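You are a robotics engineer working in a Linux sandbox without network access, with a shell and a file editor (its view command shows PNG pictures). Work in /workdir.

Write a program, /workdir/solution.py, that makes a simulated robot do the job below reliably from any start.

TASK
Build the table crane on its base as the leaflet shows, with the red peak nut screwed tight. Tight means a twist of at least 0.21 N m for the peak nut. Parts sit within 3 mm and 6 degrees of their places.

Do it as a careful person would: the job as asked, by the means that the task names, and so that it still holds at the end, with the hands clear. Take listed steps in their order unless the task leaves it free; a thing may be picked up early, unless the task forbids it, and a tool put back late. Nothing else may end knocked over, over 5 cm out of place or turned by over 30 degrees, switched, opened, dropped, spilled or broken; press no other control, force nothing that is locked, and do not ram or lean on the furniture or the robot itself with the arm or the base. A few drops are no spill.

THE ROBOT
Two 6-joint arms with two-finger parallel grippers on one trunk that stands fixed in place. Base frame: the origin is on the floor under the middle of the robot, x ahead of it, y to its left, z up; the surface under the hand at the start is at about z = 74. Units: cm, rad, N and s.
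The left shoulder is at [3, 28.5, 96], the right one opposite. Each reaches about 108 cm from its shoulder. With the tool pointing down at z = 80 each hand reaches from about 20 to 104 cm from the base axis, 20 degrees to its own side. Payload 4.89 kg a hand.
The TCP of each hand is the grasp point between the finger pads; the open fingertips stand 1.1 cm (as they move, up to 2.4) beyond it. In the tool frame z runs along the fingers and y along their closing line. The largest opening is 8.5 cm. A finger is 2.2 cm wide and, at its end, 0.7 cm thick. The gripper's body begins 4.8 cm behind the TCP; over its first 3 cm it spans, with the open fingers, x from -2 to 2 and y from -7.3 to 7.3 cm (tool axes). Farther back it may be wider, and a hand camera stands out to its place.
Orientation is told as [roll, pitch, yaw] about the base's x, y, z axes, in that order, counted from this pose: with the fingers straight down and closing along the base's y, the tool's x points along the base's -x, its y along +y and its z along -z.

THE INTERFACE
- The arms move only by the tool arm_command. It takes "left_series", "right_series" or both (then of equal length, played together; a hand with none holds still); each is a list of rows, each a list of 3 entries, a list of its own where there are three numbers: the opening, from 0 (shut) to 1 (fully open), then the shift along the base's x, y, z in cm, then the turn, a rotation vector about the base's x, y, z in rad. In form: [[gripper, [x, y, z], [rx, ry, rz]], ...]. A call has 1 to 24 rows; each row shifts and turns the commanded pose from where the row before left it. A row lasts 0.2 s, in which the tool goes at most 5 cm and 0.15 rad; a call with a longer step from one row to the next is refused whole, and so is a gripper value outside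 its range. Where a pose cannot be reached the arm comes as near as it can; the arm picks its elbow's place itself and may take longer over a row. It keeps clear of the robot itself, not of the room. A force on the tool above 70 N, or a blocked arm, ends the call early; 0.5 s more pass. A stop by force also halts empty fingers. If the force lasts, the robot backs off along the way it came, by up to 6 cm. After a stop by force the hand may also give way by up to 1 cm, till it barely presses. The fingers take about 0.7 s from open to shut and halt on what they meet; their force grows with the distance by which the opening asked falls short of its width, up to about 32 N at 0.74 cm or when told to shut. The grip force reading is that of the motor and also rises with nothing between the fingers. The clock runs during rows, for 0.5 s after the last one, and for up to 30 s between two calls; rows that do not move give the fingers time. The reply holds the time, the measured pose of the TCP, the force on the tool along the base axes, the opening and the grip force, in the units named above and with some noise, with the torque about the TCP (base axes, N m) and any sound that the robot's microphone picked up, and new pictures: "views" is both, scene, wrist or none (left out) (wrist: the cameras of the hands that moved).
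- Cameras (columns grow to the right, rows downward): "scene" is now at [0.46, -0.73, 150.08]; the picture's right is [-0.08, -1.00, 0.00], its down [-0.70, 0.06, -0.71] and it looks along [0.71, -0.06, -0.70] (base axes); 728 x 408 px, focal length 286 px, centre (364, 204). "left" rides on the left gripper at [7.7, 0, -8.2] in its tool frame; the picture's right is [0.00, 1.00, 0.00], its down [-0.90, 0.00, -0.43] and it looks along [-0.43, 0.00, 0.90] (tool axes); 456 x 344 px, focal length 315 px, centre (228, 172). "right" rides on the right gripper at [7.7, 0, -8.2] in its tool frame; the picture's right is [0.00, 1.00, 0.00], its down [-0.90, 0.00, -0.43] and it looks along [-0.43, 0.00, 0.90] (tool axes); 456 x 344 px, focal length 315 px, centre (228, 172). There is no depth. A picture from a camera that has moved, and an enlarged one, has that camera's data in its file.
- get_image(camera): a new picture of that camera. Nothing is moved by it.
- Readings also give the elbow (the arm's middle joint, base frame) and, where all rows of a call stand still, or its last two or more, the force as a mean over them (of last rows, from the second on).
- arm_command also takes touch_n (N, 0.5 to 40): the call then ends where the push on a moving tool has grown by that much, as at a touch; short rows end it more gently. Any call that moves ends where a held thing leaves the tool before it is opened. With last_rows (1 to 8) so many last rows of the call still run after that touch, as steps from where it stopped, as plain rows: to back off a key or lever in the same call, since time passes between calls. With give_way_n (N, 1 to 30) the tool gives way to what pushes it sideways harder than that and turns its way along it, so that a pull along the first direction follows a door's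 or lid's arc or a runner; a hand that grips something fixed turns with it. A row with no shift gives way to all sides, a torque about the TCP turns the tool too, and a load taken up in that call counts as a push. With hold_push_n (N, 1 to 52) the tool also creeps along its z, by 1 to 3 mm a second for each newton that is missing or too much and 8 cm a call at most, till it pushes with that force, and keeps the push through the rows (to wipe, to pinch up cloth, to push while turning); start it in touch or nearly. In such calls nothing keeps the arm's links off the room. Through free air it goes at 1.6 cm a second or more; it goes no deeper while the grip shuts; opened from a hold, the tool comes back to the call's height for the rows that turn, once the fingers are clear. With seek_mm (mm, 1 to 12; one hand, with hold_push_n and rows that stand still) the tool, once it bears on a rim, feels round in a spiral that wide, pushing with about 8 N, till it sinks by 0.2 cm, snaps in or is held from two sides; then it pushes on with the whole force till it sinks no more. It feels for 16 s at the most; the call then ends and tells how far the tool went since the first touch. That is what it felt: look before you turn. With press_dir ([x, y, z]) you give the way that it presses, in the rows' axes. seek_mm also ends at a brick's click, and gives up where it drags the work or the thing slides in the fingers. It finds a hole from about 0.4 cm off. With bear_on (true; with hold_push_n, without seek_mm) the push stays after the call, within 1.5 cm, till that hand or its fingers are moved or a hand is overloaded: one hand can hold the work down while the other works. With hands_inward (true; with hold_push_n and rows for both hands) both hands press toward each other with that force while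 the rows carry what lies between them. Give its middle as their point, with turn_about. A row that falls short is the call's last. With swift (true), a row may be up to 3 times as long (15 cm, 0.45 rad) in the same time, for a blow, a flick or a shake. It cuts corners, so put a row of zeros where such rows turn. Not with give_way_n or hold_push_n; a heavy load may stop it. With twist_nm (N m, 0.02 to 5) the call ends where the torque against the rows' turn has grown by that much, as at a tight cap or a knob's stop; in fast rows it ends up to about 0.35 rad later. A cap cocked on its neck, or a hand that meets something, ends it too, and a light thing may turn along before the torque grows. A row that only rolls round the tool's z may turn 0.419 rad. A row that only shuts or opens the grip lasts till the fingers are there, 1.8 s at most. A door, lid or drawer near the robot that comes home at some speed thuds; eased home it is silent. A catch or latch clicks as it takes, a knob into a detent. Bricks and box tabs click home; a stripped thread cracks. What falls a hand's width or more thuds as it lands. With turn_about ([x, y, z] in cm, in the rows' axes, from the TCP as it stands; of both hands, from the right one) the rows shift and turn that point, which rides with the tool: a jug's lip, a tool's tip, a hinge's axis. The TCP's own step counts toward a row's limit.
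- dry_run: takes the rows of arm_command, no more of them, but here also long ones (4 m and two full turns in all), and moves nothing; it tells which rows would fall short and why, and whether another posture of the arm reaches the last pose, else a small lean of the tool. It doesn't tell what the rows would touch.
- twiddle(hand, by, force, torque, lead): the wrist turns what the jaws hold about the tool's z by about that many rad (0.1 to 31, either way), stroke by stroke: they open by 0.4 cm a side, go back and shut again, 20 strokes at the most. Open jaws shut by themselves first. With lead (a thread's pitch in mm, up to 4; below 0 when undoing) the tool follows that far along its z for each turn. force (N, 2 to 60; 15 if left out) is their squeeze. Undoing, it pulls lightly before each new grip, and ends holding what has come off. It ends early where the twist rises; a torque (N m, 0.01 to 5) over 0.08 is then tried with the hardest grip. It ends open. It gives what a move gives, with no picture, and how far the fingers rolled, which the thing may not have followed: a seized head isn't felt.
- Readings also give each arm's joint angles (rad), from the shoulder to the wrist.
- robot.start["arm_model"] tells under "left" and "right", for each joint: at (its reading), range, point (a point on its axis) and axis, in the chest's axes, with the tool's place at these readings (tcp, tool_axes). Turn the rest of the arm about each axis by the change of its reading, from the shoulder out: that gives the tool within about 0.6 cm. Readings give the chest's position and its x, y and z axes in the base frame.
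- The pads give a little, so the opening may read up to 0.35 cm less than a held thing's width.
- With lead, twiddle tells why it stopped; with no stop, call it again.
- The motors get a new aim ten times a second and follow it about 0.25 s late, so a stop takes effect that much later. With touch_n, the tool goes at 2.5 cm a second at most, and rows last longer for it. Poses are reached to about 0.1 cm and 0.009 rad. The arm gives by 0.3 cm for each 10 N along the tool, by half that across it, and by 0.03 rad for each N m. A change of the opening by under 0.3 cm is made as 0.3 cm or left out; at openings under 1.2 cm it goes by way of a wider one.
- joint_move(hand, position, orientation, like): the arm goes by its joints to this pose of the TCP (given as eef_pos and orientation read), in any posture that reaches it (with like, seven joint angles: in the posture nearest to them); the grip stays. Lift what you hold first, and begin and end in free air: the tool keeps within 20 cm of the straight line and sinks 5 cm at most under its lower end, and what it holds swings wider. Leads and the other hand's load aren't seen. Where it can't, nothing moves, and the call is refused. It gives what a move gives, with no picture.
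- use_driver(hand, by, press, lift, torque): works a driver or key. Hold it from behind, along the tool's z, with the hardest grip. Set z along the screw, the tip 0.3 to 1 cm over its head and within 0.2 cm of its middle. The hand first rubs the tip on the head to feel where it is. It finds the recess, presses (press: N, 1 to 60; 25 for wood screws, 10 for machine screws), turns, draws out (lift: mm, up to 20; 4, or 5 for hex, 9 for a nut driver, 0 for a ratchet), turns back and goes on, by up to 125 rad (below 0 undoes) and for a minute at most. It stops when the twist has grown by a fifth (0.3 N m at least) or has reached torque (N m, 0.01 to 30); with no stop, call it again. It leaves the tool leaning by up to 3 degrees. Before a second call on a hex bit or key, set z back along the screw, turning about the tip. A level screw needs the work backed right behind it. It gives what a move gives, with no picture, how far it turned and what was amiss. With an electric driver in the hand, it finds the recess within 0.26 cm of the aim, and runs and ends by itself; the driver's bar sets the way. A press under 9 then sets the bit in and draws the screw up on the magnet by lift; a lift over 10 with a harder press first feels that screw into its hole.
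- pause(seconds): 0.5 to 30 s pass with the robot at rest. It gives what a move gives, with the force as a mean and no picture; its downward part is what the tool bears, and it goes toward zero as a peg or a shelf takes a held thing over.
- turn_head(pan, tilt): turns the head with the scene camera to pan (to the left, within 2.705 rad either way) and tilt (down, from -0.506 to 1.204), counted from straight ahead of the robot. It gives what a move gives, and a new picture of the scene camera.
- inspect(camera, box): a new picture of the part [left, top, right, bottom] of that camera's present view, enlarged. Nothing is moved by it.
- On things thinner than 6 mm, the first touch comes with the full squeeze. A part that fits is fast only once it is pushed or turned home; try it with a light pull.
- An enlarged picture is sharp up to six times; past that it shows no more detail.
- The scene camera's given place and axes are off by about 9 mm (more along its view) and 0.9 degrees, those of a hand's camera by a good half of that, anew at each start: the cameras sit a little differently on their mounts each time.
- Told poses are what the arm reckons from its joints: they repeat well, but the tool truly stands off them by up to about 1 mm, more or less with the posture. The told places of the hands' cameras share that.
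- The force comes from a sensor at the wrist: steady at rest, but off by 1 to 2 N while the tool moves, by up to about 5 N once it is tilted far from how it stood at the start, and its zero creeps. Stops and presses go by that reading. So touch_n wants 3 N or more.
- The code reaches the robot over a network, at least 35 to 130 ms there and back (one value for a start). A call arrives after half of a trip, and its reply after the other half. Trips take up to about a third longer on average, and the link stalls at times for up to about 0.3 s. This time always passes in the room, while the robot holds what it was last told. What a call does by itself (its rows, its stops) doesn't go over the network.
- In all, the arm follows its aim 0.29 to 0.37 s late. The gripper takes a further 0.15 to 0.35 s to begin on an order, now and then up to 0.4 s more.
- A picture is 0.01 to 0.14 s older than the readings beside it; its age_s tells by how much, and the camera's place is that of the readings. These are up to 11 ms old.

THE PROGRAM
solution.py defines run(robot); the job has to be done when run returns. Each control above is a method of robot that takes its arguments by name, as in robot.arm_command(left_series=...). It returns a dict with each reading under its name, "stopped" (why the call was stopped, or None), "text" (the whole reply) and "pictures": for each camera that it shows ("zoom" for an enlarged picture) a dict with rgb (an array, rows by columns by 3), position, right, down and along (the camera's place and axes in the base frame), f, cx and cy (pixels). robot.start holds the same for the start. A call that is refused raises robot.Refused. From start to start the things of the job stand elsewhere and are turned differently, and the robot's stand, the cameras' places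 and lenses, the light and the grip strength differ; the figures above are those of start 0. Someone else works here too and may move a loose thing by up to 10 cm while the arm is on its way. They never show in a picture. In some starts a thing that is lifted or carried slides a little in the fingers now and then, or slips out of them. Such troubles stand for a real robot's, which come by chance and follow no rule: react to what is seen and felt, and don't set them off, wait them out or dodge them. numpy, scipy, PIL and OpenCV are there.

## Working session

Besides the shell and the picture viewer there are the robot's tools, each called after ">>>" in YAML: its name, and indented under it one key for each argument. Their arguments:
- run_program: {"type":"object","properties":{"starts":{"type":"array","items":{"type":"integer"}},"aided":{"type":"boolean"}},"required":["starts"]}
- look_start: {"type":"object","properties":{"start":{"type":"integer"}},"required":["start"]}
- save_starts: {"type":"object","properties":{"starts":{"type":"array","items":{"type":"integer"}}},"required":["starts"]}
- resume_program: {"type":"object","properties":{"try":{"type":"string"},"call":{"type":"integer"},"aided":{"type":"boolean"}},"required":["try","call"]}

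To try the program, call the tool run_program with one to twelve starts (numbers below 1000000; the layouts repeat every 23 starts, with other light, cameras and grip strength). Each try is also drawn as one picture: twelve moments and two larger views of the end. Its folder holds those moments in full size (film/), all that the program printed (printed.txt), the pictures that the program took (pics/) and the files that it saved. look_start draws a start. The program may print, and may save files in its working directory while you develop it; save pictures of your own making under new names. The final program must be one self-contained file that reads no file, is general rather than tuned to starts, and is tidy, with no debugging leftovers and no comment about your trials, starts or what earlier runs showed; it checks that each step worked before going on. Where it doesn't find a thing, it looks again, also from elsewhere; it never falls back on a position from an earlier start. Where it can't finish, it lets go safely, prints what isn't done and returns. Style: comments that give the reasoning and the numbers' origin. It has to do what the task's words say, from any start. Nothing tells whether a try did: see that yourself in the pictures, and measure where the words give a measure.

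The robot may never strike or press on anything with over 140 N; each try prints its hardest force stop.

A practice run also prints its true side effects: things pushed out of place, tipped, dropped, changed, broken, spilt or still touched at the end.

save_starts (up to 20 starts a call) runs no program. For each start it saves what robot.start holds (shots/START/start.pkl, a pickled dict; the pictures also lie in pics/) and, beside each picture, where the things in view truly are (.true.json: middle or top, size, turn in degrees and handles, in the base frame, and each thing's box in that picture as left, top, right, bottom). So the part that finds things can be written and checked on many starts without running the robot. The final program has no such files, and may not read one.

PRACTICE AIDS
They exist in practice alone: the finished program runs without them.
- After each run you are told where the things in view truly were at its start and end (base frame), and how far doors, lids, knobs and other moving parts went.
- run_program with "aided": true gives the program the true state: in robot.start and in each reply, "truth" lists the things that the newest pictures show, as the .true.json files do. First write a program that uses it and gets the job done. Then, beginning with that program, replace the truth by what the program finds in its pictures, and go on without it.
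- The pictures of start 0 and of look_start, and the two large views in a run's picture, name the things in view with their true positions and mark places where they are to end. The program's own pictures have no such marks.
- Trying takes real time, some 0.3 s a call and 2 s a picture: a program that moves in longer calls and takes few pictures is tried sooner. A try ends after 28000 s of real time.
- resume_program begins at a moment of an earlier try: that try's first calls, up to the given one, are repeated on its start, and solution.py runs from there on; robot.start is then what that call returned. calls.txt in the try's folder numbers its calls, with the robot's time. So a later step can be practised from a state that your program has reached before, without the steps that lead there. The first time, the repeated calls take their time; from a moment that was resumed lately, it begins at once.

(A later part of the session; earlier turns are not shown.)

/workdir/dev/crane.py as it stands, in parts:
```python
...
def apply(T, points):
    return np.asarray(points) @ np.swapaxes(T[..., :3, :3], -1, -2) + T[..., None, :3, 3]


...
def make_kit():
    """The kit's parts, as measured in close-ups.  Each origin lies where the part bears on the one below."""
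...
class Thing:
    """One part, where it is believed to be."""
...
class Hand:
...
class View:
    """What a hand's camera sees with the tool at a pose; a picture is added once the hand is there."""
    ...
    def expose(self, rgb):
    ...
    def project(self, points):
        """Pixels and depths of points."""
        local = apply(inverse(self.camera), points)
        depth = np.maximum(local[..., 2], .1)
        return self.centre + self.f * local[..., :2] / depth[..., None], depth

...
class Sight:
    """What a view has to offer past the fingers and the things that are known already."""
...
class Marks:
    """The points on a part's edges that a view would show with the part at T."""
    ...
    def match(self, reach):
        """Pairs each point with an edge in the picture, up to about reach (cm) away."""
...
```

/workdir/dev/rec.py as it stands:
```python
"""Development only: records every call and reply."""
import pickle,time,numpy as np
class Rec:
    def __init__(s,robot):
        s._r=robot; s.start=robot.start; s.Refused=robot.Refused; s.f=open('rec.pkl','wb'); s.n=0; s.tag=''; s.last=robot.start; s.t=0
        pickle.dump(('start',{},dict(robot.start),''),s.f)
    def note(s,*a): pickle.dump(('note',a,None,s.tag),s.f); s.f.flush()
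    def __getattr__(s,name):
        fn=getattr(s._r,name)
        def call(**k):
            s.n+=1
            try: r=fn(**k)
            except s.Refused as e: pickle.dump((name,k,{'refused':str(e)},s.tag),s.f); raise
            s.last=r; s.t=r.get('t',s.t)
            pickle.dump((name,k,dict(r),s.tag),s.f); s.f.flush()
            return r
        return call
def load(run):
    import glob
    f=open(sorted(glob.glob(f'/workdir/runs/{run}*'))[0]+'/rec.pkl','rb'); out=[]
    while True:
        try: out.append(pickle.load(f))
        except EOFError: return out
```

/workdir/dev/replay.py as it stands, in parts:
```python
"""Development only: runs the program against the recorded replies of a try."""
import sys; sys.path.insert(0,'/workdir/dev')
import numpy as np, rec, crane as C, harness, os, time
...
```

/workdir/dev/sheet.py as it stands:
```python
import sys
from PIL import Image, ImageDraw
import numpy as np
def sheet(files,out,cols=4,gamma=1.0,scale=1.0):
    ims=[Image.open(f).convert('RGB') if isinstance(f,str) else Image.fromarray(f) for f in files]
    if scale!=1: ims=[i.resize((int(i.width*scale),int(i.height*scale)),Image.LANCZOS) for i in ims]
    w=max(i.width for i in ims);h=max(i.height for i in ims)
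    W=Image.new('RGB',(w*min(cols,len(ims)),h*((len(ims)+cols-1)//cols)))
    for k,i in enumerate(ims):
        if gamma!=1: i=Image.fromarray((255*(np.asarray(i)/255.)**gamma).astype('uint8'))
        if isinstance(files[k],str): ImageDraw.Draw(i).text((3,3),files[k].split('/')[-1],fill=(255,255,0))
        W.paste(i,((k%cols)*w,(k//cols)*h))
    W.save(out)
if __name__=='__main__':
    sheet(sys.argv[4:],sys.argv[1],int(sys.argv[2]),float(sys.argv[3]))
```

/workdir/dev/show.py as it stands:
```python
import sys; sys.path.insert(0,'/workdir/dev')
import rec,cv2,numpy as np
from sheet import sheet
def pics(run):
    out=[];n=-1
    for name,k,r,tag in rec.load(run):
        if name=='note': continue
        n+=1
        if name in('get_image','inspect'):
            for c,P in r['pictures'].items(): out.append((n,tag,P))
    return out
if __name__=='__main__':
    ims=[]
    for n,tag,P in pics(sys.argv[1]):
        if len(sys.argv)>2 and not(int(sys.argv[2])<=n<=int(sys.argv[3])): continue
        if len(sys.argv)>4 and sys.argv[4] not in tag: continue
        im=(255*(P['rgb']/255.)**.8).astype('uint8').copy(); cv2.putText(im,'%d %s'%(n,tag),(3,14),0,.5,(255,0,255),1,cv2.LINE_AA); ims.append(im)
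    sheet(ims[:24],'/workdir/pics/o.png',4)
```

```bash
cd /workdir && sed -n 20,330p runs/013_start2/notes.txt | cut -c1-150 | grep -v '^    ' | head -230
```

```text
 35    55 found counterweight 0.86 [99.89 16.05 75.52] 0.41 0
 35    55 found counterweight 0.90 [93.59 16.77 75.54] 0.34 0
 35    55 move right slab True 0.39 0.00 0.43
 38    80 refit slab [0.98 1.00] [0.19 0.02]
 39    83 at pick None [0.02 0.06 0.03]
 40    85 gap 3.59 3.60
 42    88 in hand slab 0.69 1 [-0.03 -0.01 0.07] [-0.58 -0.42 0.20] 3.59
 42    88 built base 0.84 0.60 [-0.04 0.13 -0.01] [-0.03 -0.01 0.00]
 44    90 in hand slab 0.67 1 [0.00 0.00 -0.01] [0.10 -0.12 0.01] 3.59
 44    90 built base 0.84 1.16 [-0.00 0.02 -0.02] [-0.09 0.01 -0.01]
 45    91 above [0.01 -0.01 3.42]
 47    97 push 3 stopped in row 11 (right hand): the force on the [0.04 -0.03 0.02] [0.50 0.20 0.30]
 48   100 push 12 stopped in row 7 (right hand): the force on the  [0.03 -0.02 0.02] [0.20 0.50 0.20]
 51   103 built base 0.84 0.82 [0.01 -0.02 -0.00] [-0.27 0.01 0.03]
 51   103 seated slab 0.48 0.93 [-0.02 0.03 0.07] [0.68 0.20 0.00]
 55   111 built base 0.64 2.37 [0.00 -0.00 0.01] [-0.00 -0.07 -0.01]
 55   111 seated slab 0.64 2.84 [-0.01 0.12 0.17] [0.37 -0.13 0.03]
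 55   111 move right slab True 0.40 0.00 0.65
 57   114 refit slab [0.92 1.00] [0.21 0.00]
 58   117 at pick None [0.04 -0.01 0.02]
 59   119 gap 3.59 3.60
 61   123 in hand slab 0.81 1 [-0.06 0.01 0.03] [0.23 -0.03 0.27] 3.59
 61   123 built base 0.82 0.59 [0.01 -0.07 0.04] [0.23 0.08 0.03]
 63   124 in hand slab 0.84 1 [0.00 -0.00 -0.00] [-0.09 -0.01 0.01] 3.59
 63   124 built base 0.81 1.19 [-0.01 0.02 0.00] [-0.01 -0.00 -0.00]
 64   125 above [-0.01 -0.03 3.51]
 66   132 push 3 stopped in row 12 (right hand): the force on the [0.01 -0.01 -0.05] [0.70 0.00 0.80]
 67   134 push 12 None [0.01 0.01 -0.05] [-0.30 -0.90 9.70]
 70   138 built base 0.83 0.74 [-0.00 -0.02 -0.02] [-0.16 -0.00 -0.15]
 70   138 seated slab 0.47 0.93 [0.01 0.06 0.01] [0.54 -0.34 0.04]
 74   146 built base 0.64 2.21 [0.01 -0.00 0.01] [-0.03 0.01 0.01]
 74   146 seated slab 0.55 2.85 [-0.03 0.20 0.17] [0.52 0.80 0.24]
 74   146 move left slab True 0.32 0.00 0.38
 77   154 refit slab [0.97 1.00] [0.07 0.00]
 78   158 at pick None [0.07 0.02 -0.01]
 79   160 gap 3.59 3.60
 81   164 in hand slab 0.76 1 [0.00 0.02 0.01] [0.20 -0.22 0.19] 3.59
 81   164 built base 0.83 0.64 [0.07 -0.00 0.03] [0.25 -0.05 0.13]
 83   165 in hand slab 0.74 1 [0.00 -0.00 -0.00] [-0.24 -0.05 -0.02] 3.59
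 83   165 built base 0.83 1.22 [0.01 -0.01 0.01] [0.02 -0.02 0.09]
 84   166 above [-0.02 0.02 1.87]
 85   170 push 3 stopped in row 16 (left hand): the force on the  [0.01 0.05 0.06] [0.30 -0.20 -0.60]
 86   172 push 12 None [0.02 0.03 0.03] [-1.50 2.30 9.10]
 89   176 built base 0.81 0.66 [-0.01 -0.00 0.00] [-0.05 0.02 -0.03]
 89   176 seated slab 0.49 1.00 [0.02 0.03 0.05] [0.29 0.13 0.22]
 93   186 built base 0.81 1.98 [-0.00 0.03 -0.07] [0.32 -0.04 -0.01]
 93   186 seated slab 0.71 3.00 [-0.03 -0.04 -0.05] [-0.67 1.60 0.20]
 93   186 move left slab True 0.29 0.00 0.30
 95   191 refit slab [0.95 1.00] [0.17 0.00]
 96   194 at pick None [-0.04 0.00 -0.00]
 97   196 gap 3.59 3.60
 99   201 in hand slab 0.78 1 [-0.03 0.01 0.02] [0.17 -0.01 -0.03] 3.59
 99   201 built base 0.89 0.56 [-0.00 -0.06 0.08] [-0.25 0.07 -0.16]
101   202 in hand slab 0.74 1 [-0.00 -0.00 0.00] [-0.14 -0.00 0.01] 3.59
101   202 built base 0.87 1.10 [-0.00 0.01 0.02] [-0.08 0.02 -0.01]
102   203 above [-0.05 -0.03 1.83]
103   207 push 3 stopped in row 16 (left hand): the force on the  [-0.06 -0.01 -0.01] [-0.90 0.00 0.40]
104   209 push 12 stopped in row 7 (left hand): the force on the t [0.02 -0.03 -0.02] [-1.30 -0.20 0.90]
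107   212 built base 0.85 0.57 [-0.00 -0.03 -0.01] [0.02 -0.02 0.11]
107   212 seated slab 0.57 1.00 [-0.04 -0.00 0.01] [0.33 0.19 -0.18]
107   212 move right mast True 0.00 0.00 0.26
110   221 refit mast [0.69 1.00] [0.24 0.04]
111   225 at pick None [0.05 0.03 -0.06]
112   227 gap 4.37 4.40
114   231 in hand mast 0.54 15 [0.03 0.00 -0.12] [-0.51 -0.35 0.44] 4.37
114   231 built base 0.83 0.27 [-0.07 0.14 -0.03] [0.07 -0.02 -0.09]
116   232 in hand mast 0.45 15 [-0.20 -0.04 0.53] [-0.44 12.89 -0.36] 4.37
116   232 built base 0.85 0.60 [0.00 -0.04 -0.00] [-0.01 -0.02 0.03]
117   234 above [0.05 -0.04 1.94]
118   237 push 3 stopped in row 9 (right hand): the force on the  [0.04 -0.08 1.01] [0.40 0.10 2.30]
119   239 push 12 stopped in row 7 (right hand): the force on the  [0.03 -0.06 1.01] [0.10 0.60 2.40]
122   241 in hand mast FAILED 0.38
122   241 !! Step 5: the mast sits askew in the fingers.
124   245 in hand mast 0.48 15 [0.45 0.03 -0.35] [0.28 -15.12 -0.05] 4.37
126   250 down stopped in row 13 (right hand): the force on the [0.02 0.04 0.08]
129   253 refit mast [0.69 1.00] [0.27 0.04]
129   253 move right mast True 0.00 0.00 2.01
131   255 refit mast [0.71 1.00] [0.04 0.01]
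132   259 at pick None [-0.03 -0.01 -0.04]
133   261 gap 4.37 4.40
135   265 in hand mast 0.53 15 [-0.53 0.00 0.09] [-0.04 8.63 0.39] 4.37
135   265 built base 0.81 0.27 [0.02 0.01 0.02] [-0.00 0.02 0.06]
137   266 in hand mast 0.51 15 [0.43 -0.00 -0.10] [0.45 -11.05 0.38] 4.37
137   266 built base 0.88 0.67 [0.00 0.01 0.00] [0.09 -0.01 -0.08]
138   268 above [0.00 0.04 1.91]
139   270 push 3 stopped in row 8 (right hand): the force on the  [0.02 0.04 1.37] [-0.60 0.60 1.30]
140   272 push 12 stopped in row 7 (right hand): the force on the  [0.05 0.05 1.36] [-0.40 0.20 1.80]
143   275 in hand mast 0.66 15 [-0.19 0.01 0.10] [-0.28 5.54 -0.57] 4.37
143   275 built base 0.74 0.29 [-0.02 0.01 -0.01] [-0.10 0.02 0.03]
145   276 in hand mast 0.55 15 [-0.01 0.00 0.01] [-0.07 0.13 -0.25] 4.37
145   276 built base 0.82 0.67 [0.00 0.00 0.00] [0.08 -0.04 0.03]
146   278 above [0.04 0.03 1.89]
147   280 push 3 stopped in row 10 (right hand): the force on the [0.02 0.03 0.91] [-0.20 -0.40 0.10]
148   284 push 12 None [0.05 0.04 -0.04] [-0.50 -0.40 9.80]
151   287 built base 0.85 0.38 [0.02 -0.05 0.00] [-0.04 0.04 0.07]
151   287 seated mast 0.78 1.00 [0.04 0.20 0.03] [1.90 -0.23 -0.25]
151   287 move right mast True 0.01 0.00 0.23
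153   290 refit mast [0.72 1.00] [0.23 0.03]
154   294 at pick None [0.03 -0.00 0.04]
155   296 gap 4.37 4.40
157   299 in hand mast 0.67 1 [-0.17 0.01 0.04] [-0.06 2.05 0.19] 4.37
157   299 built mast 0.58 0.51 [-0.07 -0.06 -0.02] [-0.44 0.13 0.36]
159   300 in hand mast 0.66 1 [-0.03 -0.00 0.02] [0.18 0.30 -0.09] 4.37
159   300 built mast 0.65 0.85 [0.01 0.01 -0.00] [0.55 -0.08 -0.34]
160   302 above [0.02 -0.06 1.97]
161   304 push 3 stopped in row 10 (right hand): the force on the [0.09 -0.07 1.01] [0.60 0.90 0.90]
162   307 push 10 None [0.03 0.01 -0.01] [3.40 -0.40 8.50]
165   311 built mast 0.87 0.29 [0.03 -0.03 -0.00] [-0.09 -0.04 0.16]
165   311 seated mast 0.72 1.00 [-0.03 -0.07 -0.00] [1.31 0.02 -0.03]
165   311 move right mast True 0.00 0.00 1.22
167   314 refit mast [0.74 1.00] [0.22 0.04]
168   318 at pick None [0.01 0.07 -0.01]
169   319 gap 4.37 4.40
171   323 in hand mast 0.50 15 [-0.02 0.01 -0.02] [-0.50 -0.61 0.21] 4.37
171   323 built mast 0.66 0.52 [-0.03 0.01 0.01] [0.38 0.04 0.18]
173   324 in hand mast 0.55 15 [0.04 -0.01 -0.01] [0.35 -0.58 0.18] 4.37
173   324 built mast 0.63 0.87 [0.01 0.01 -0.02] [-0.06 -0.01 -0.06]
174   326 above [0.01 -0.04 1.88]
175   330 push 3 stopped in row 16 (right hand): the force on the [0.08 -0.04 0.12] [0.50 0.90 1.80]
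176   332 push 10 stopped in row 8 (right hand): the force on the  [0.05 0.03 0.09] [0.40 -0.10 2.00]
179   335 built mast 0.56 0.30 [-0.06 0.08 0.00] [-0.15 -0.04 -2.74]
179   335 seated mast 0.77 1.00 [0.05 -0.04 -0.01] [0.87 0.18 2.72]
179   335 move right deck True 0.08 0.00 0.26
181   340 refit deck [0.65 1.00] [0.08 0.01]
182   343 at pick None [0.01 0.05 -0.02]
183   345 gap 5.40 5.36
185   350 in hand deck 0.70 1 [-0.08 -0.01 -0.05] [0.08 -1.44 0.54] 5.40
185   350 built mast 0.64 0.50 [0.03 -0.00 -0.01] [-0.32 0.06 0.41]
187   351 in hand deck 0.69 1 [0.02 -0.00 -0.02] [0.20 -0.19 0.22] 5.40
187   351 built mast 0.64 0.93 [0.01 0.01 -0.01] [0.06 -0.02 0.11]
188   352 above [-0.02 -0.00 1.89]
189   356 push 3 stopped in row 16 (right hand): the force on the [0.05 -0.00 0.08] [0.80 0.10 1.00]
190   358 push 10 stopped in row 7 (right hand): the force on the  [0.02 -0.00 0.03] [0.50 0.50 1.70]
193   361 built mast 0.68 0.22 [0.05 -0.04 0.02] [0.38 -0.06 1.32]
193   361 seated deck 0.74 1.00 [-0.04 -0.02 -0.06] [0.84 0.04 -0.46]
193   361 move right jib False 1.16 30.00 30.11
195   369 refit jib [0.86 0.54] [0.12 0.01]
196   372 at pick None [0.01 -0.04 0.12]
197   374 gap 3.00 3.00
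200   381 in hand jib 0.85 1 [0.11 0.02 -0.05] [0.16 0.20 -0.15] 3.00
202   385 down stopped in row 13 (right hand): the force on the [-0.01 0.02 0.28]
205   389 refit jib [0.91 0.53] [0.12 0.01]
205   389 move left jib True 0.28 10.00 9.59
208   397 refit jib [0.93 0.59] [0.07 0.00]
209   400 at pick None [-0.04 -0.05 0.07]
210   402 gap 3.00 3.00
213   409 in hand jib 0.73 1 [-0.03 0.01 -0.04] [-0.58 0.78 0.17] 3.00
213   409 built deck 0.61 0.58 [-0.01 0.07 -0.00] [0.08 -0.03 -0.72]
215   410 in hand jib 0.73 1 [0.04 -0.03 -0.05] [-0.65 0.16 0.05] 3.00
215   410 built deck 0.62 1.18 [0.00 0.00 0.01] [0.04 -0.06 0.05]
216   411 above [-0.02 -0.04 3.88]
217   413 push 3 stopped in row 7 (left hand): the force on the t [-0.05 -0.05 3.41] [-0.60 0.50 1.20]
218   415 push 8 stopped in row 6 (left hand): the force on the t [-0.05 -0.04 3.41] [-1.30 0.70 2.40]
221   417 in hand jib 0.74 1 [0.02 -0.00 -0.02] [-0.08 0.02 0.04] 3.00
221   417 built deck 0.62 0.57 [-0.02 -0.00 -0.01] [-0.05 0.04 -0.05]
223   418 in hand jib 0.72 1 [-0.03 -0.01 0.03] [-0.05 -0.05 0.03] 3.00
223   418 built deck 0.63 1.15 [0.01 0.01 0.01] [0.07 -0.01 0.13]
224   419 above [-0.05 0.01 3.90]
226   426 push 3 stopped in row 12 (left hand): the force on the  [0.02 0.05 0.27] [0.00 0.50 1.10]
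227   428 push 8 stopped in row 6 (left hand): the force on the t [0.01 0.10 0.27] [-0.50 0.30 2.10]
230   431 built deck 0.72 0.75 [-0.09 -0.00 -0.02] [-0.08 -0.05 -0.71]
230   431 seated jib 0.83 0.57 [0.03 -0.00 0.16] [0.10 1.81 0.40]
230   431 move right nut False 1.81 40.00 60.52
233   440 refit nut [0.55 0.96] [0.14 0.04]
234   443 at pick None [0.02 -0.04 0.11]
235   445 gap 2.81 2.78
237   449 in hand nut 0.57 15 [0.24 0.03 -0.11] [-0.33 -10.37 0.21] 2.81
239   454 down stopped in row 13 (right hand): the force on the [-0.01 0.04 0.26]
242   457 refit nut [0.72 1.00] [0.32 0.03]
242   457 move right nut True 0.18 0.00 1.06
244   460 refit nut [0.83 1.00] [0.10 0.04]
245   463 at pick None [-0.00 -0.02 0.03]
246   464 gap 2.74 2.78
248   469 in hand nut 0.76 1 [-0.12 0.03 0.08] [0.22 -0.03 0.10] 2.74
248   469 built jib 0.90 0.34 [0.13 0.04 -0.02] [0.22 0.09 -0.06]
250   470 in hand nut 0.76 1 [0.00 -0.00 0.00] [0.18 0.13 0.19] 2.74
250   470 built jib 0.90 0.67 [0.01 -0.00 -0.03] [0.12 0.03 0.02]
251   472 above [0.03 -0.04 1.74]
252   474 push 3 None [-0.03 -0.03 0.59] [0.70 0.40 2.90]
255   508 twiddle None 9.01 0.66 0.57 [0.13 -0.23 0.49] 0.34 [-0.04 0.14 -0.01] [0.07 0.08 2.85]
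258   550 twiddle None 9.01 0.69 0.39 [0.19 -0.21 0.30] 0.35 [-0.05 0.08 -0.04] [-0.19 0.15 2.83]
261   592 twiddle None 9.01 0.70 0.21 [0.21 -0.13 0.11] 0.42 [-0.01 0.01 -0.01] [-0.18 0.04 2.95]
264   635 twiddle None 9.01 0.63 0.03 [0.24 -0.08 0.02] 1.31 [-0.11 0.14 -0.03] [-0.11 -0.01 2.87]
267   651 twiddle the twist at the wrist rose to the torque asked  1.40 0.67 0.01 [-0.03 -0.19 -0.10] 0.44 [-0.06 0.10 -0.04] [-0.00 0.18 2.81]
272   660 built base 0.35 0.45 [0.06 0.07 -0.02] [-0.01 0.00 -0.13]
272   660 built base 0.80 0.41 [0.06 -0.22 -0.03] [0.05 -0.01 -0.19]
272   660 built jib 0.43 1.90 [0.06 -0.00 -0.01] [0.93 -0.06 0.12]
272   660 built jib 0.56 1.88 [0.07 -0.28 -0.05] [-1.13 -1.31 -2.37]
272   660 twist 178.07 [-0.14 0.13 20.11] [-0.99 -1.18 178.07]
274   662 built jib 0.64 0.67 [0.08 0.09 0.00] [0.82 0.03 -0.67]
277   668 turned stopped in row 5 (right hand): the torque grew b
283   676 built base 0.75 0.51 [-0.00 0.04 -0.01] [-0.01 0.00 -0.23]
283   676 built jib 0.17 1.87 [0.03 -0.04 0.03] [-1.43 0.44 0.48]
283   676 built jib 0.17 1.87 [0.07 0.24 -0.00] [-2.64 -0.26 0.48]
283   676 twist -0.67 [-0.22 0.04 20.10] [0.00 0.66 -0.67]
285   679 built jib 0.16 0.51 [-0.02 -0.01 0.01] [-0.54 0.15 0.36]
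285   679 built jib 0.19 0.49 [-0.05 0.04 -0.00] [0.23 0.01 2.40]
288   685 turned None
294   693 built base 0.76 0.51 [-0.04 0.02 0.00] [-0.00 -0.00 0.34]
294   693 built jib 0.17 1.88 [0.05 -0.03 0.03] [-1.74 0.49 0.34]
294   693 built jib 0.16 1.88 [0.05 0.24 0.02] [-2.12 0.49 0.99]
294   693 twist 0.00 [-0.22 0.04 20.10] [-0.00 0.66 0.00]
294   693 move right hook True 1.29 50.00 31.15
296   698 refit hook [0.45 1.00] [0.22 0.09]
296   698 refit hook [0.87 1.00] [0.49 0.02]
297   701 at pick None [-0.02 -0.00 0.03]
298   703 gap 2.37 2.40
300   708 in hand hook 0.85 1 [-0.10 -0.03 0.12] [-0.38 -0.64 0.31] 2.37
300   708 built jib 0.23 0.47 [0.11 0.01 -0.01] [1.14 -0.33 0.23]
300   708 built jib 0.26 0.53 [-0.46 0.26 0.02] [0.34 0.83 -1.09]
302   709 in hand hook 0.86 1 [-0.02 0.00 0.03] [-0.05 -0.14 -0.10] 2.37
302   709 built jib 0.18 0.90 [0.15 0.05 -0.02] [1.27 -0.43 0.07]
302   709 built jib 0.20 0.96 [-0.40 0.20 0.02] [0.15 0.66 -0.96]
303   710 above [0.01 0.06 5.71]
305   720 push 3 None [0.05 0.07 -0.05] [-0.30 1.00 -0.30]
308   723 built jib 0.25 0.62 [0.16 0.03 -0.02] [0.35 -0.41 -0.15]
308   723 built jib 0.25 0.60 [-0.06 -0.02 0.00] [-0.44 0.18 0.51]
308   723 seated hook 0.00 0.79 [-0.02 0.05 0.06] [0.56 0.98 -0.54]
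312   733 built jib 0.16 1.56 [0.16 0.06 -0.02] [0.56 -0.43 -0.25]
312   733 built jib 0.15 1.53 [0.19 0.13 -0.02] [-0.21 -0.49 0.51]
312   733 seated hook 0.01 2.06 [0.25 0.03 -0.16] [5.22 3.36 -4.76]
312   733 !! Step 11: the hook does not sit in its place.
316   741 found hook 0.87 [82.08 -14.88 75.39] 80.49 0
316   741 move right hook False 3.81 120.00 39.51
319   757 refit hook [0.86 0.85] [0.03 0.01]
320   778 at pick None [-0.00 -0.00 -0.05]
321   779 gap 2.37 2.40
323   784 in hand hook 0.83 1 [-0.12 0.01 0.09] [-0.04 -0.07 -0.28] 2.37
325   788 down stopped in row 14 (right hand): the force on the [0.02 -0.07 -0.08]
328   792 refit hook [0.88 1.00] [0.19 0.03]
```

View /workdir/runs/013_start2/film.png

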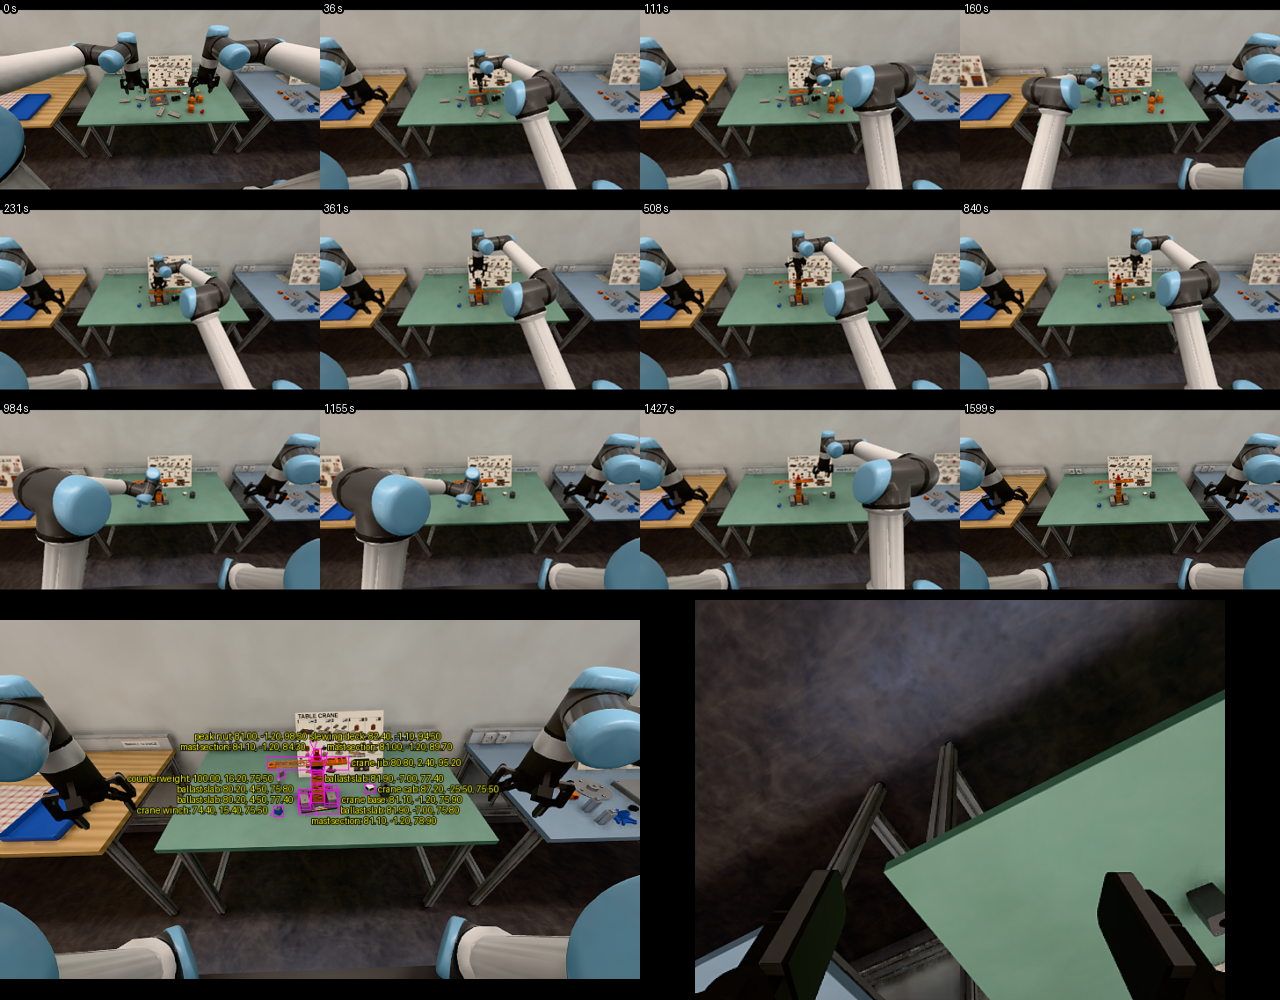

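```bash
cd /workdir && ls -la --time-style=full-iso runs/013_start2 runs/012_start2 | cut -c24-100; ls runs/013_start2/pics | wc -l; ls -la --time-style=full-iso runs/013_start2/pics | sed -n '4,8p;100,102p' | cut -c24-100; du -sh runs; df -h /workdir | tail -1; sed -n 45,52p runs/013_start2/calls.txt | cut -c1-200; python dev/show.py 013 38 170
```

```text
nt    4096 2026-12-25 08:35:04.122707415 +0000 .
nt    4096 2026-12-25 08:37:13.602712147 +0000 ..
nt     768 1970-01-01 00:00:00.000000000 +0000 calls.txt
nt    4096 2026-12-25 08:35:04.114707415 +0000 film
nt 1383096 1970-01-01 00:00:00.000000000 +0000 film.png
nt     414 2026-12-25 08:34:57.430707170 +0000 notes.txt
nt    4096 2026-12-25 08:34:32.914706274 +0000 pics
nt     217 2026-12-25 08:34:57.383230540 +0000 printed.txt
nt 9444347 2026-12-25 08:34:57.383230540 +0000 rec.pkl
nt      96 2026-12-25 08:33:38.561533488 +0000 solution.py



nt      4096 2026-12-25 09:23:58.626814669 +0000 .
nt      4096 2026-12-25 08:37:13.602712147 +0000 ..
nt     16731 1970-01-01 00:00:00.000000000 +0000 calls.txt
nt      4096 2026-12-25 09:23:58.578814667 +0000 film
nt   1398779 1970-01-01 00:00:00.000000000 +0000 film.png
nt     18742 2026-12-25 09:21:56.710810213 +0000 notes.txt
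nt     20480 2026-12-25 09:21:18.943483286 +0000 pics
nt       842 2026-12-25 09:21:56.691749806 +0000 printed.txt
nt 125999195 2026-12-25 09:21:56.691749806 +0000 rec.pkl
nt        96 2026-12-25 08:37:13.604294251 +0000 solution.py
524
t    191 1970-01-01 00:00:00.000000000 +0000 000_left.json
t 190489 1970-01-01 00:00:00.000000000 +0000 000_left.png
t    194 1970-01-01 00:00:00.000000000 +0000 000_right.json
t 199363 1970-01-01 00:00:00.000000000 +0000 000_right.png
t    193 1970-01-01 00:00:00.000000000 +0000 000_scene.json
t    194 1970-01-01 00:00:00.000000000 +0000 163_right.json
t 194765 1970-01-01 00:00:00.000000000 +0000 163_right.png
t    195 1970-01-01 00:00:00.000000000 +0000 165_right.json
580M	runs
/dev/vda        252G  2.1G   80G   3% /
45 90.9 s arm_command
46 94.6 s arm_command
47 97.3 s arm_command
48 99.5 s arm_command
49 100.8 s arm_command
50 102.7 s arm_command
51 102.8 s get_image
52 105.9 s arm_command
```

View /workdir/pics/o.png

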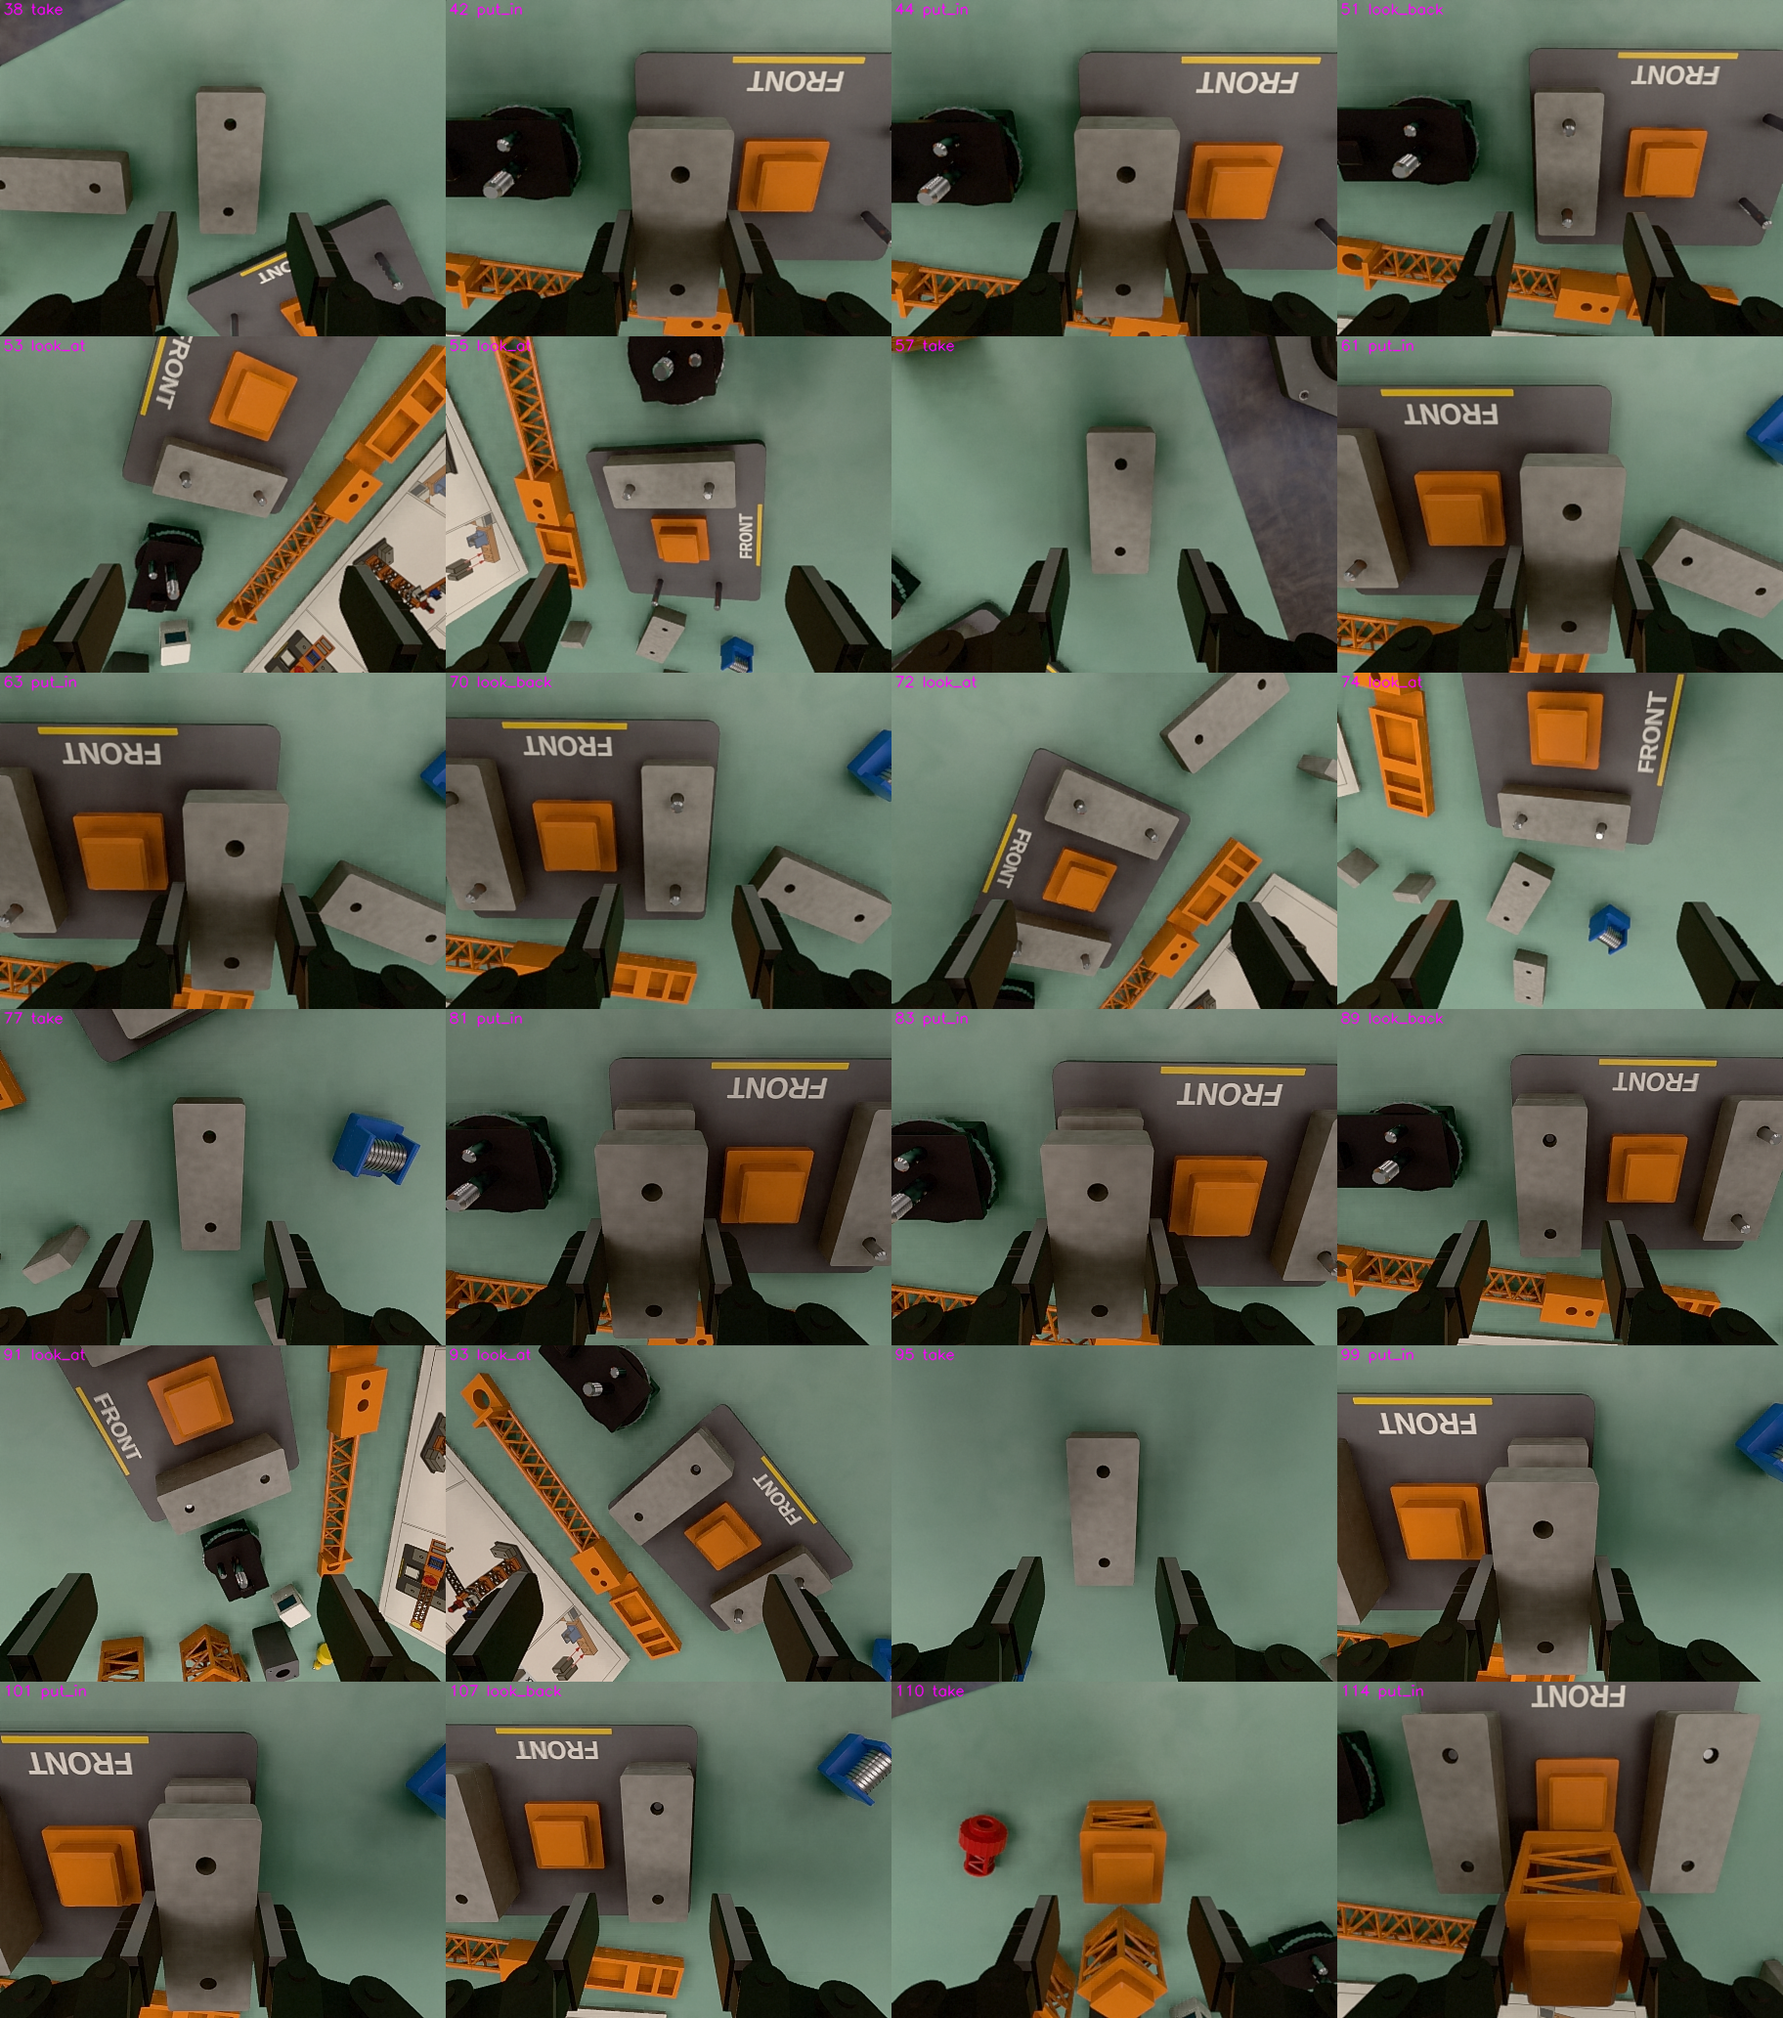

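```bash
cd /workdir && cat > dev/vt.py <<'EOF'
"""Development only: views from recorded runs."""
import sys; sys.path.insert(0,'/workdir/dev')
from crane import *
import crane,rec,truth,pickle,time,copy
from sheet import sheet
np.set_printoptions(precision=3,suppress=True,linewidth=200)
K=make_kit()
class FH: pass
def load(run,ns=None):
    """n -> view, with .things (Thing list) and .held"""
    L=rec.load(run); S=L[0][2]; H={}
    for side in('left','right'): H[side]=Hand(type('R',(),{'start':S}),side)
    V={};n=0
    for i,(name,k,r,tag) in enumerate(L[1:]):
        if name=='note': note=k; continue
        n+=1
        if name=='get_image' and (ns is None or n in ns):
            _,side,tool,gap,things,mount,table=note; h=copy.copy(H[side]); h.tool,h.gap,h.mount=tool,gap,mount
            v=View(h,tool,gap).expose(r['pictures'][side]['rgb']); H[side].white=h.white; v.tag=tag; v.n=n; v.table=table; v.rgb=r['pictures'][side]['rgb']
            v.things=[Thing(K[a],b) for a,b,c in things]; v.held=next((t for t,x in zip(v.things,things) if x[2]),None); v.truth=r.get('truth'); V[n]=v
    return V
def canvas(v,s=2,g=.8):
    im=cv2.resize((255*np.clip(v.image*.6,0,1)**g).astype('uint8'),None,fx=s,fy=s,interpolation=cv2.INTER_CUBIC)
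    cv2.putText(im,str(v.n),(3,20),0,.7,(255,0,255),1,cv2.LINE_AA); return im
def draw(im,v,shape,T,sight=None,s=2,col=None):
    m=Marks(sight or Sight(v,[]),shape,T).match(.1)
    for p,st,o in zip(v.project(apply(T,m.points))[0],m.strength,m.offsets):
        c=col or ((0,255,255) if st>.5 and abs(o)<1.5 else (255,0,255) if st>.5 else (255,255,255))
        cv2.circle(im,tuple(np.round(((p+.5)*s-.5)*16).astype(int)),12,c,-1,cv2.LINE_AA,4)
    return im
EOF
cat > /tmp/a.py <<'EOF'
from vt import *
V=load('013',[114,116,171,173,110,179])
ims=[]
for n in (114,116,171):
    v=V[n]; T=v.held.pose
    ims.append(canvas(v,4)[500:1376,560:1260].copy()); ims.append(draw(canvas(v,4),v,v.held.shape,T,s=4)[500:1376,560:1260].copy())
sheet(ims,'/workdir/pics/o.png',3)
EOF
cd dev && PYTHONPATH=. python /tmp/a.py
```

```text
Traceback (most recent call last):
  File "/tmp/a.py", line 1, in <module>
    from vt import *
  File "/workdir/dev/vt.py", line 3, in <module>
    from crane import *
  File "/workdir/dev/crane.py", line 15, in <module>
    import cv2
ModuleNotFoundError: No module named 'cv2'
```

View /workdir/pics/o.png

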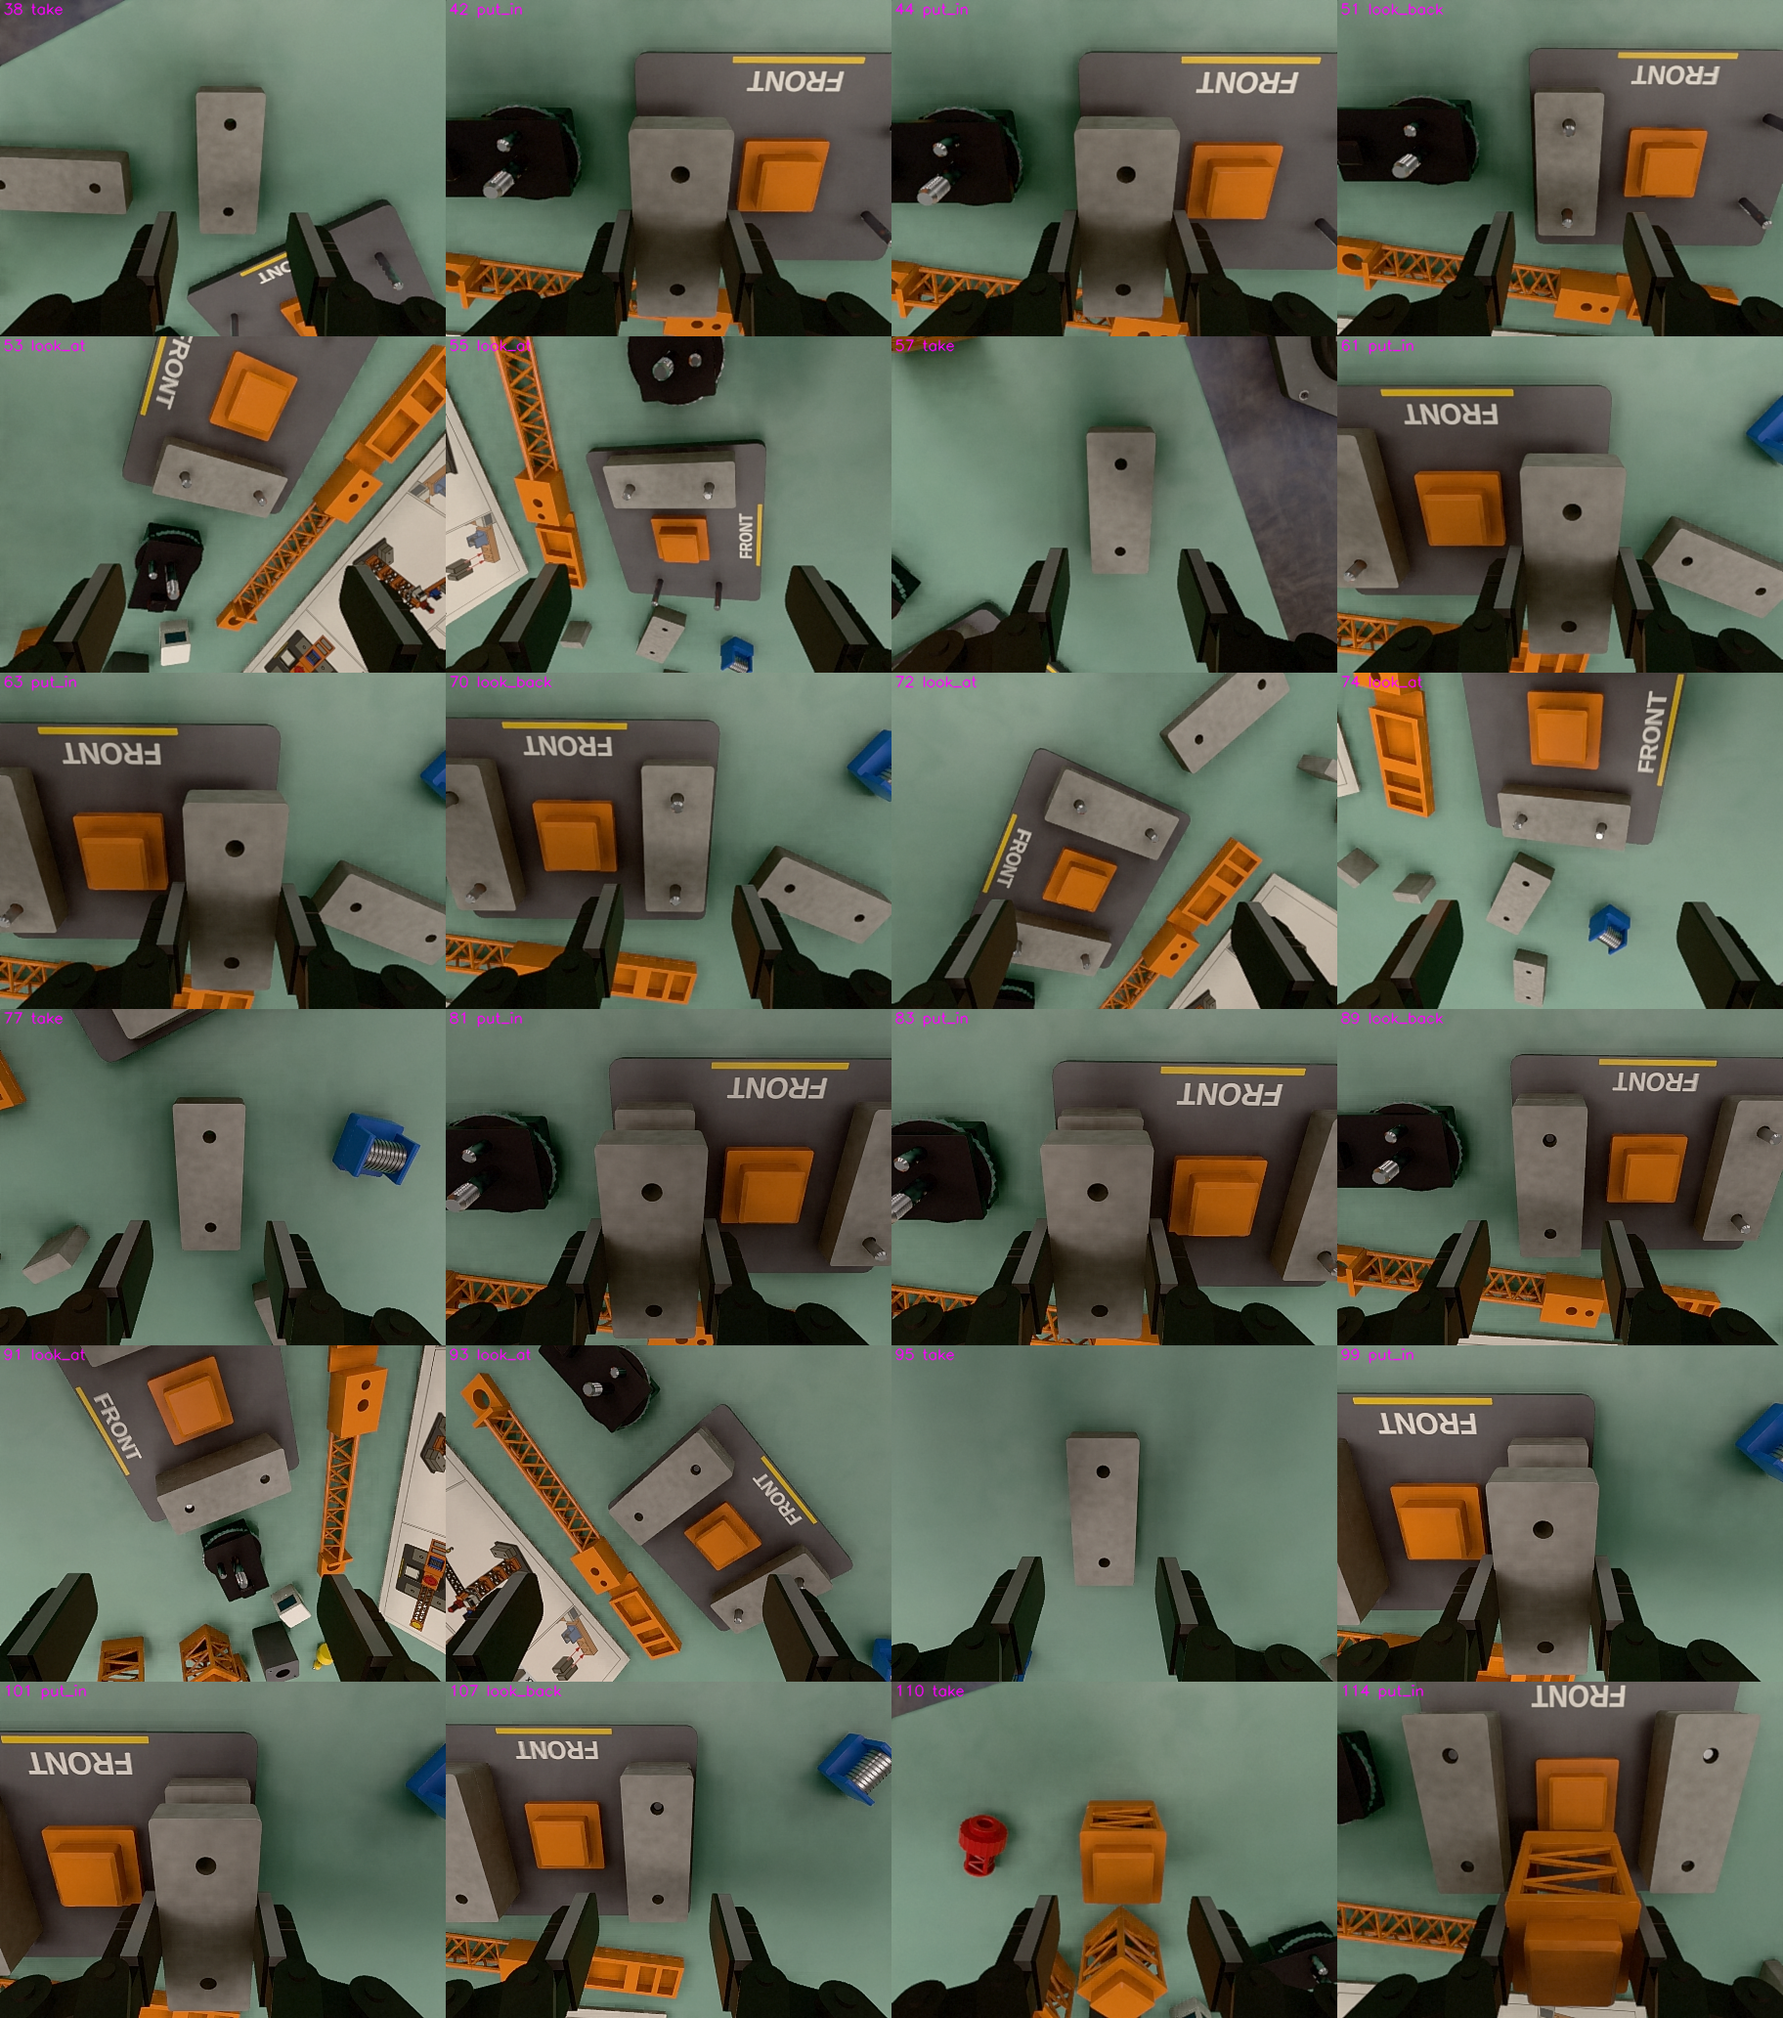

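```bash
cd /workdir && cat > x.sh <<'EOF'
#!/bin/bash
# runs a scratch script from stdin with the dev helpers
cat > /workdir/dev/scratch_$$.py; cd /workdir/dev; python scratch_$$.py "$@"; rm scratch_$$.py
EOF
chmod +x x.sh; ./x.sh < /tmp/a.py && echo ok
```

```text
ok
```

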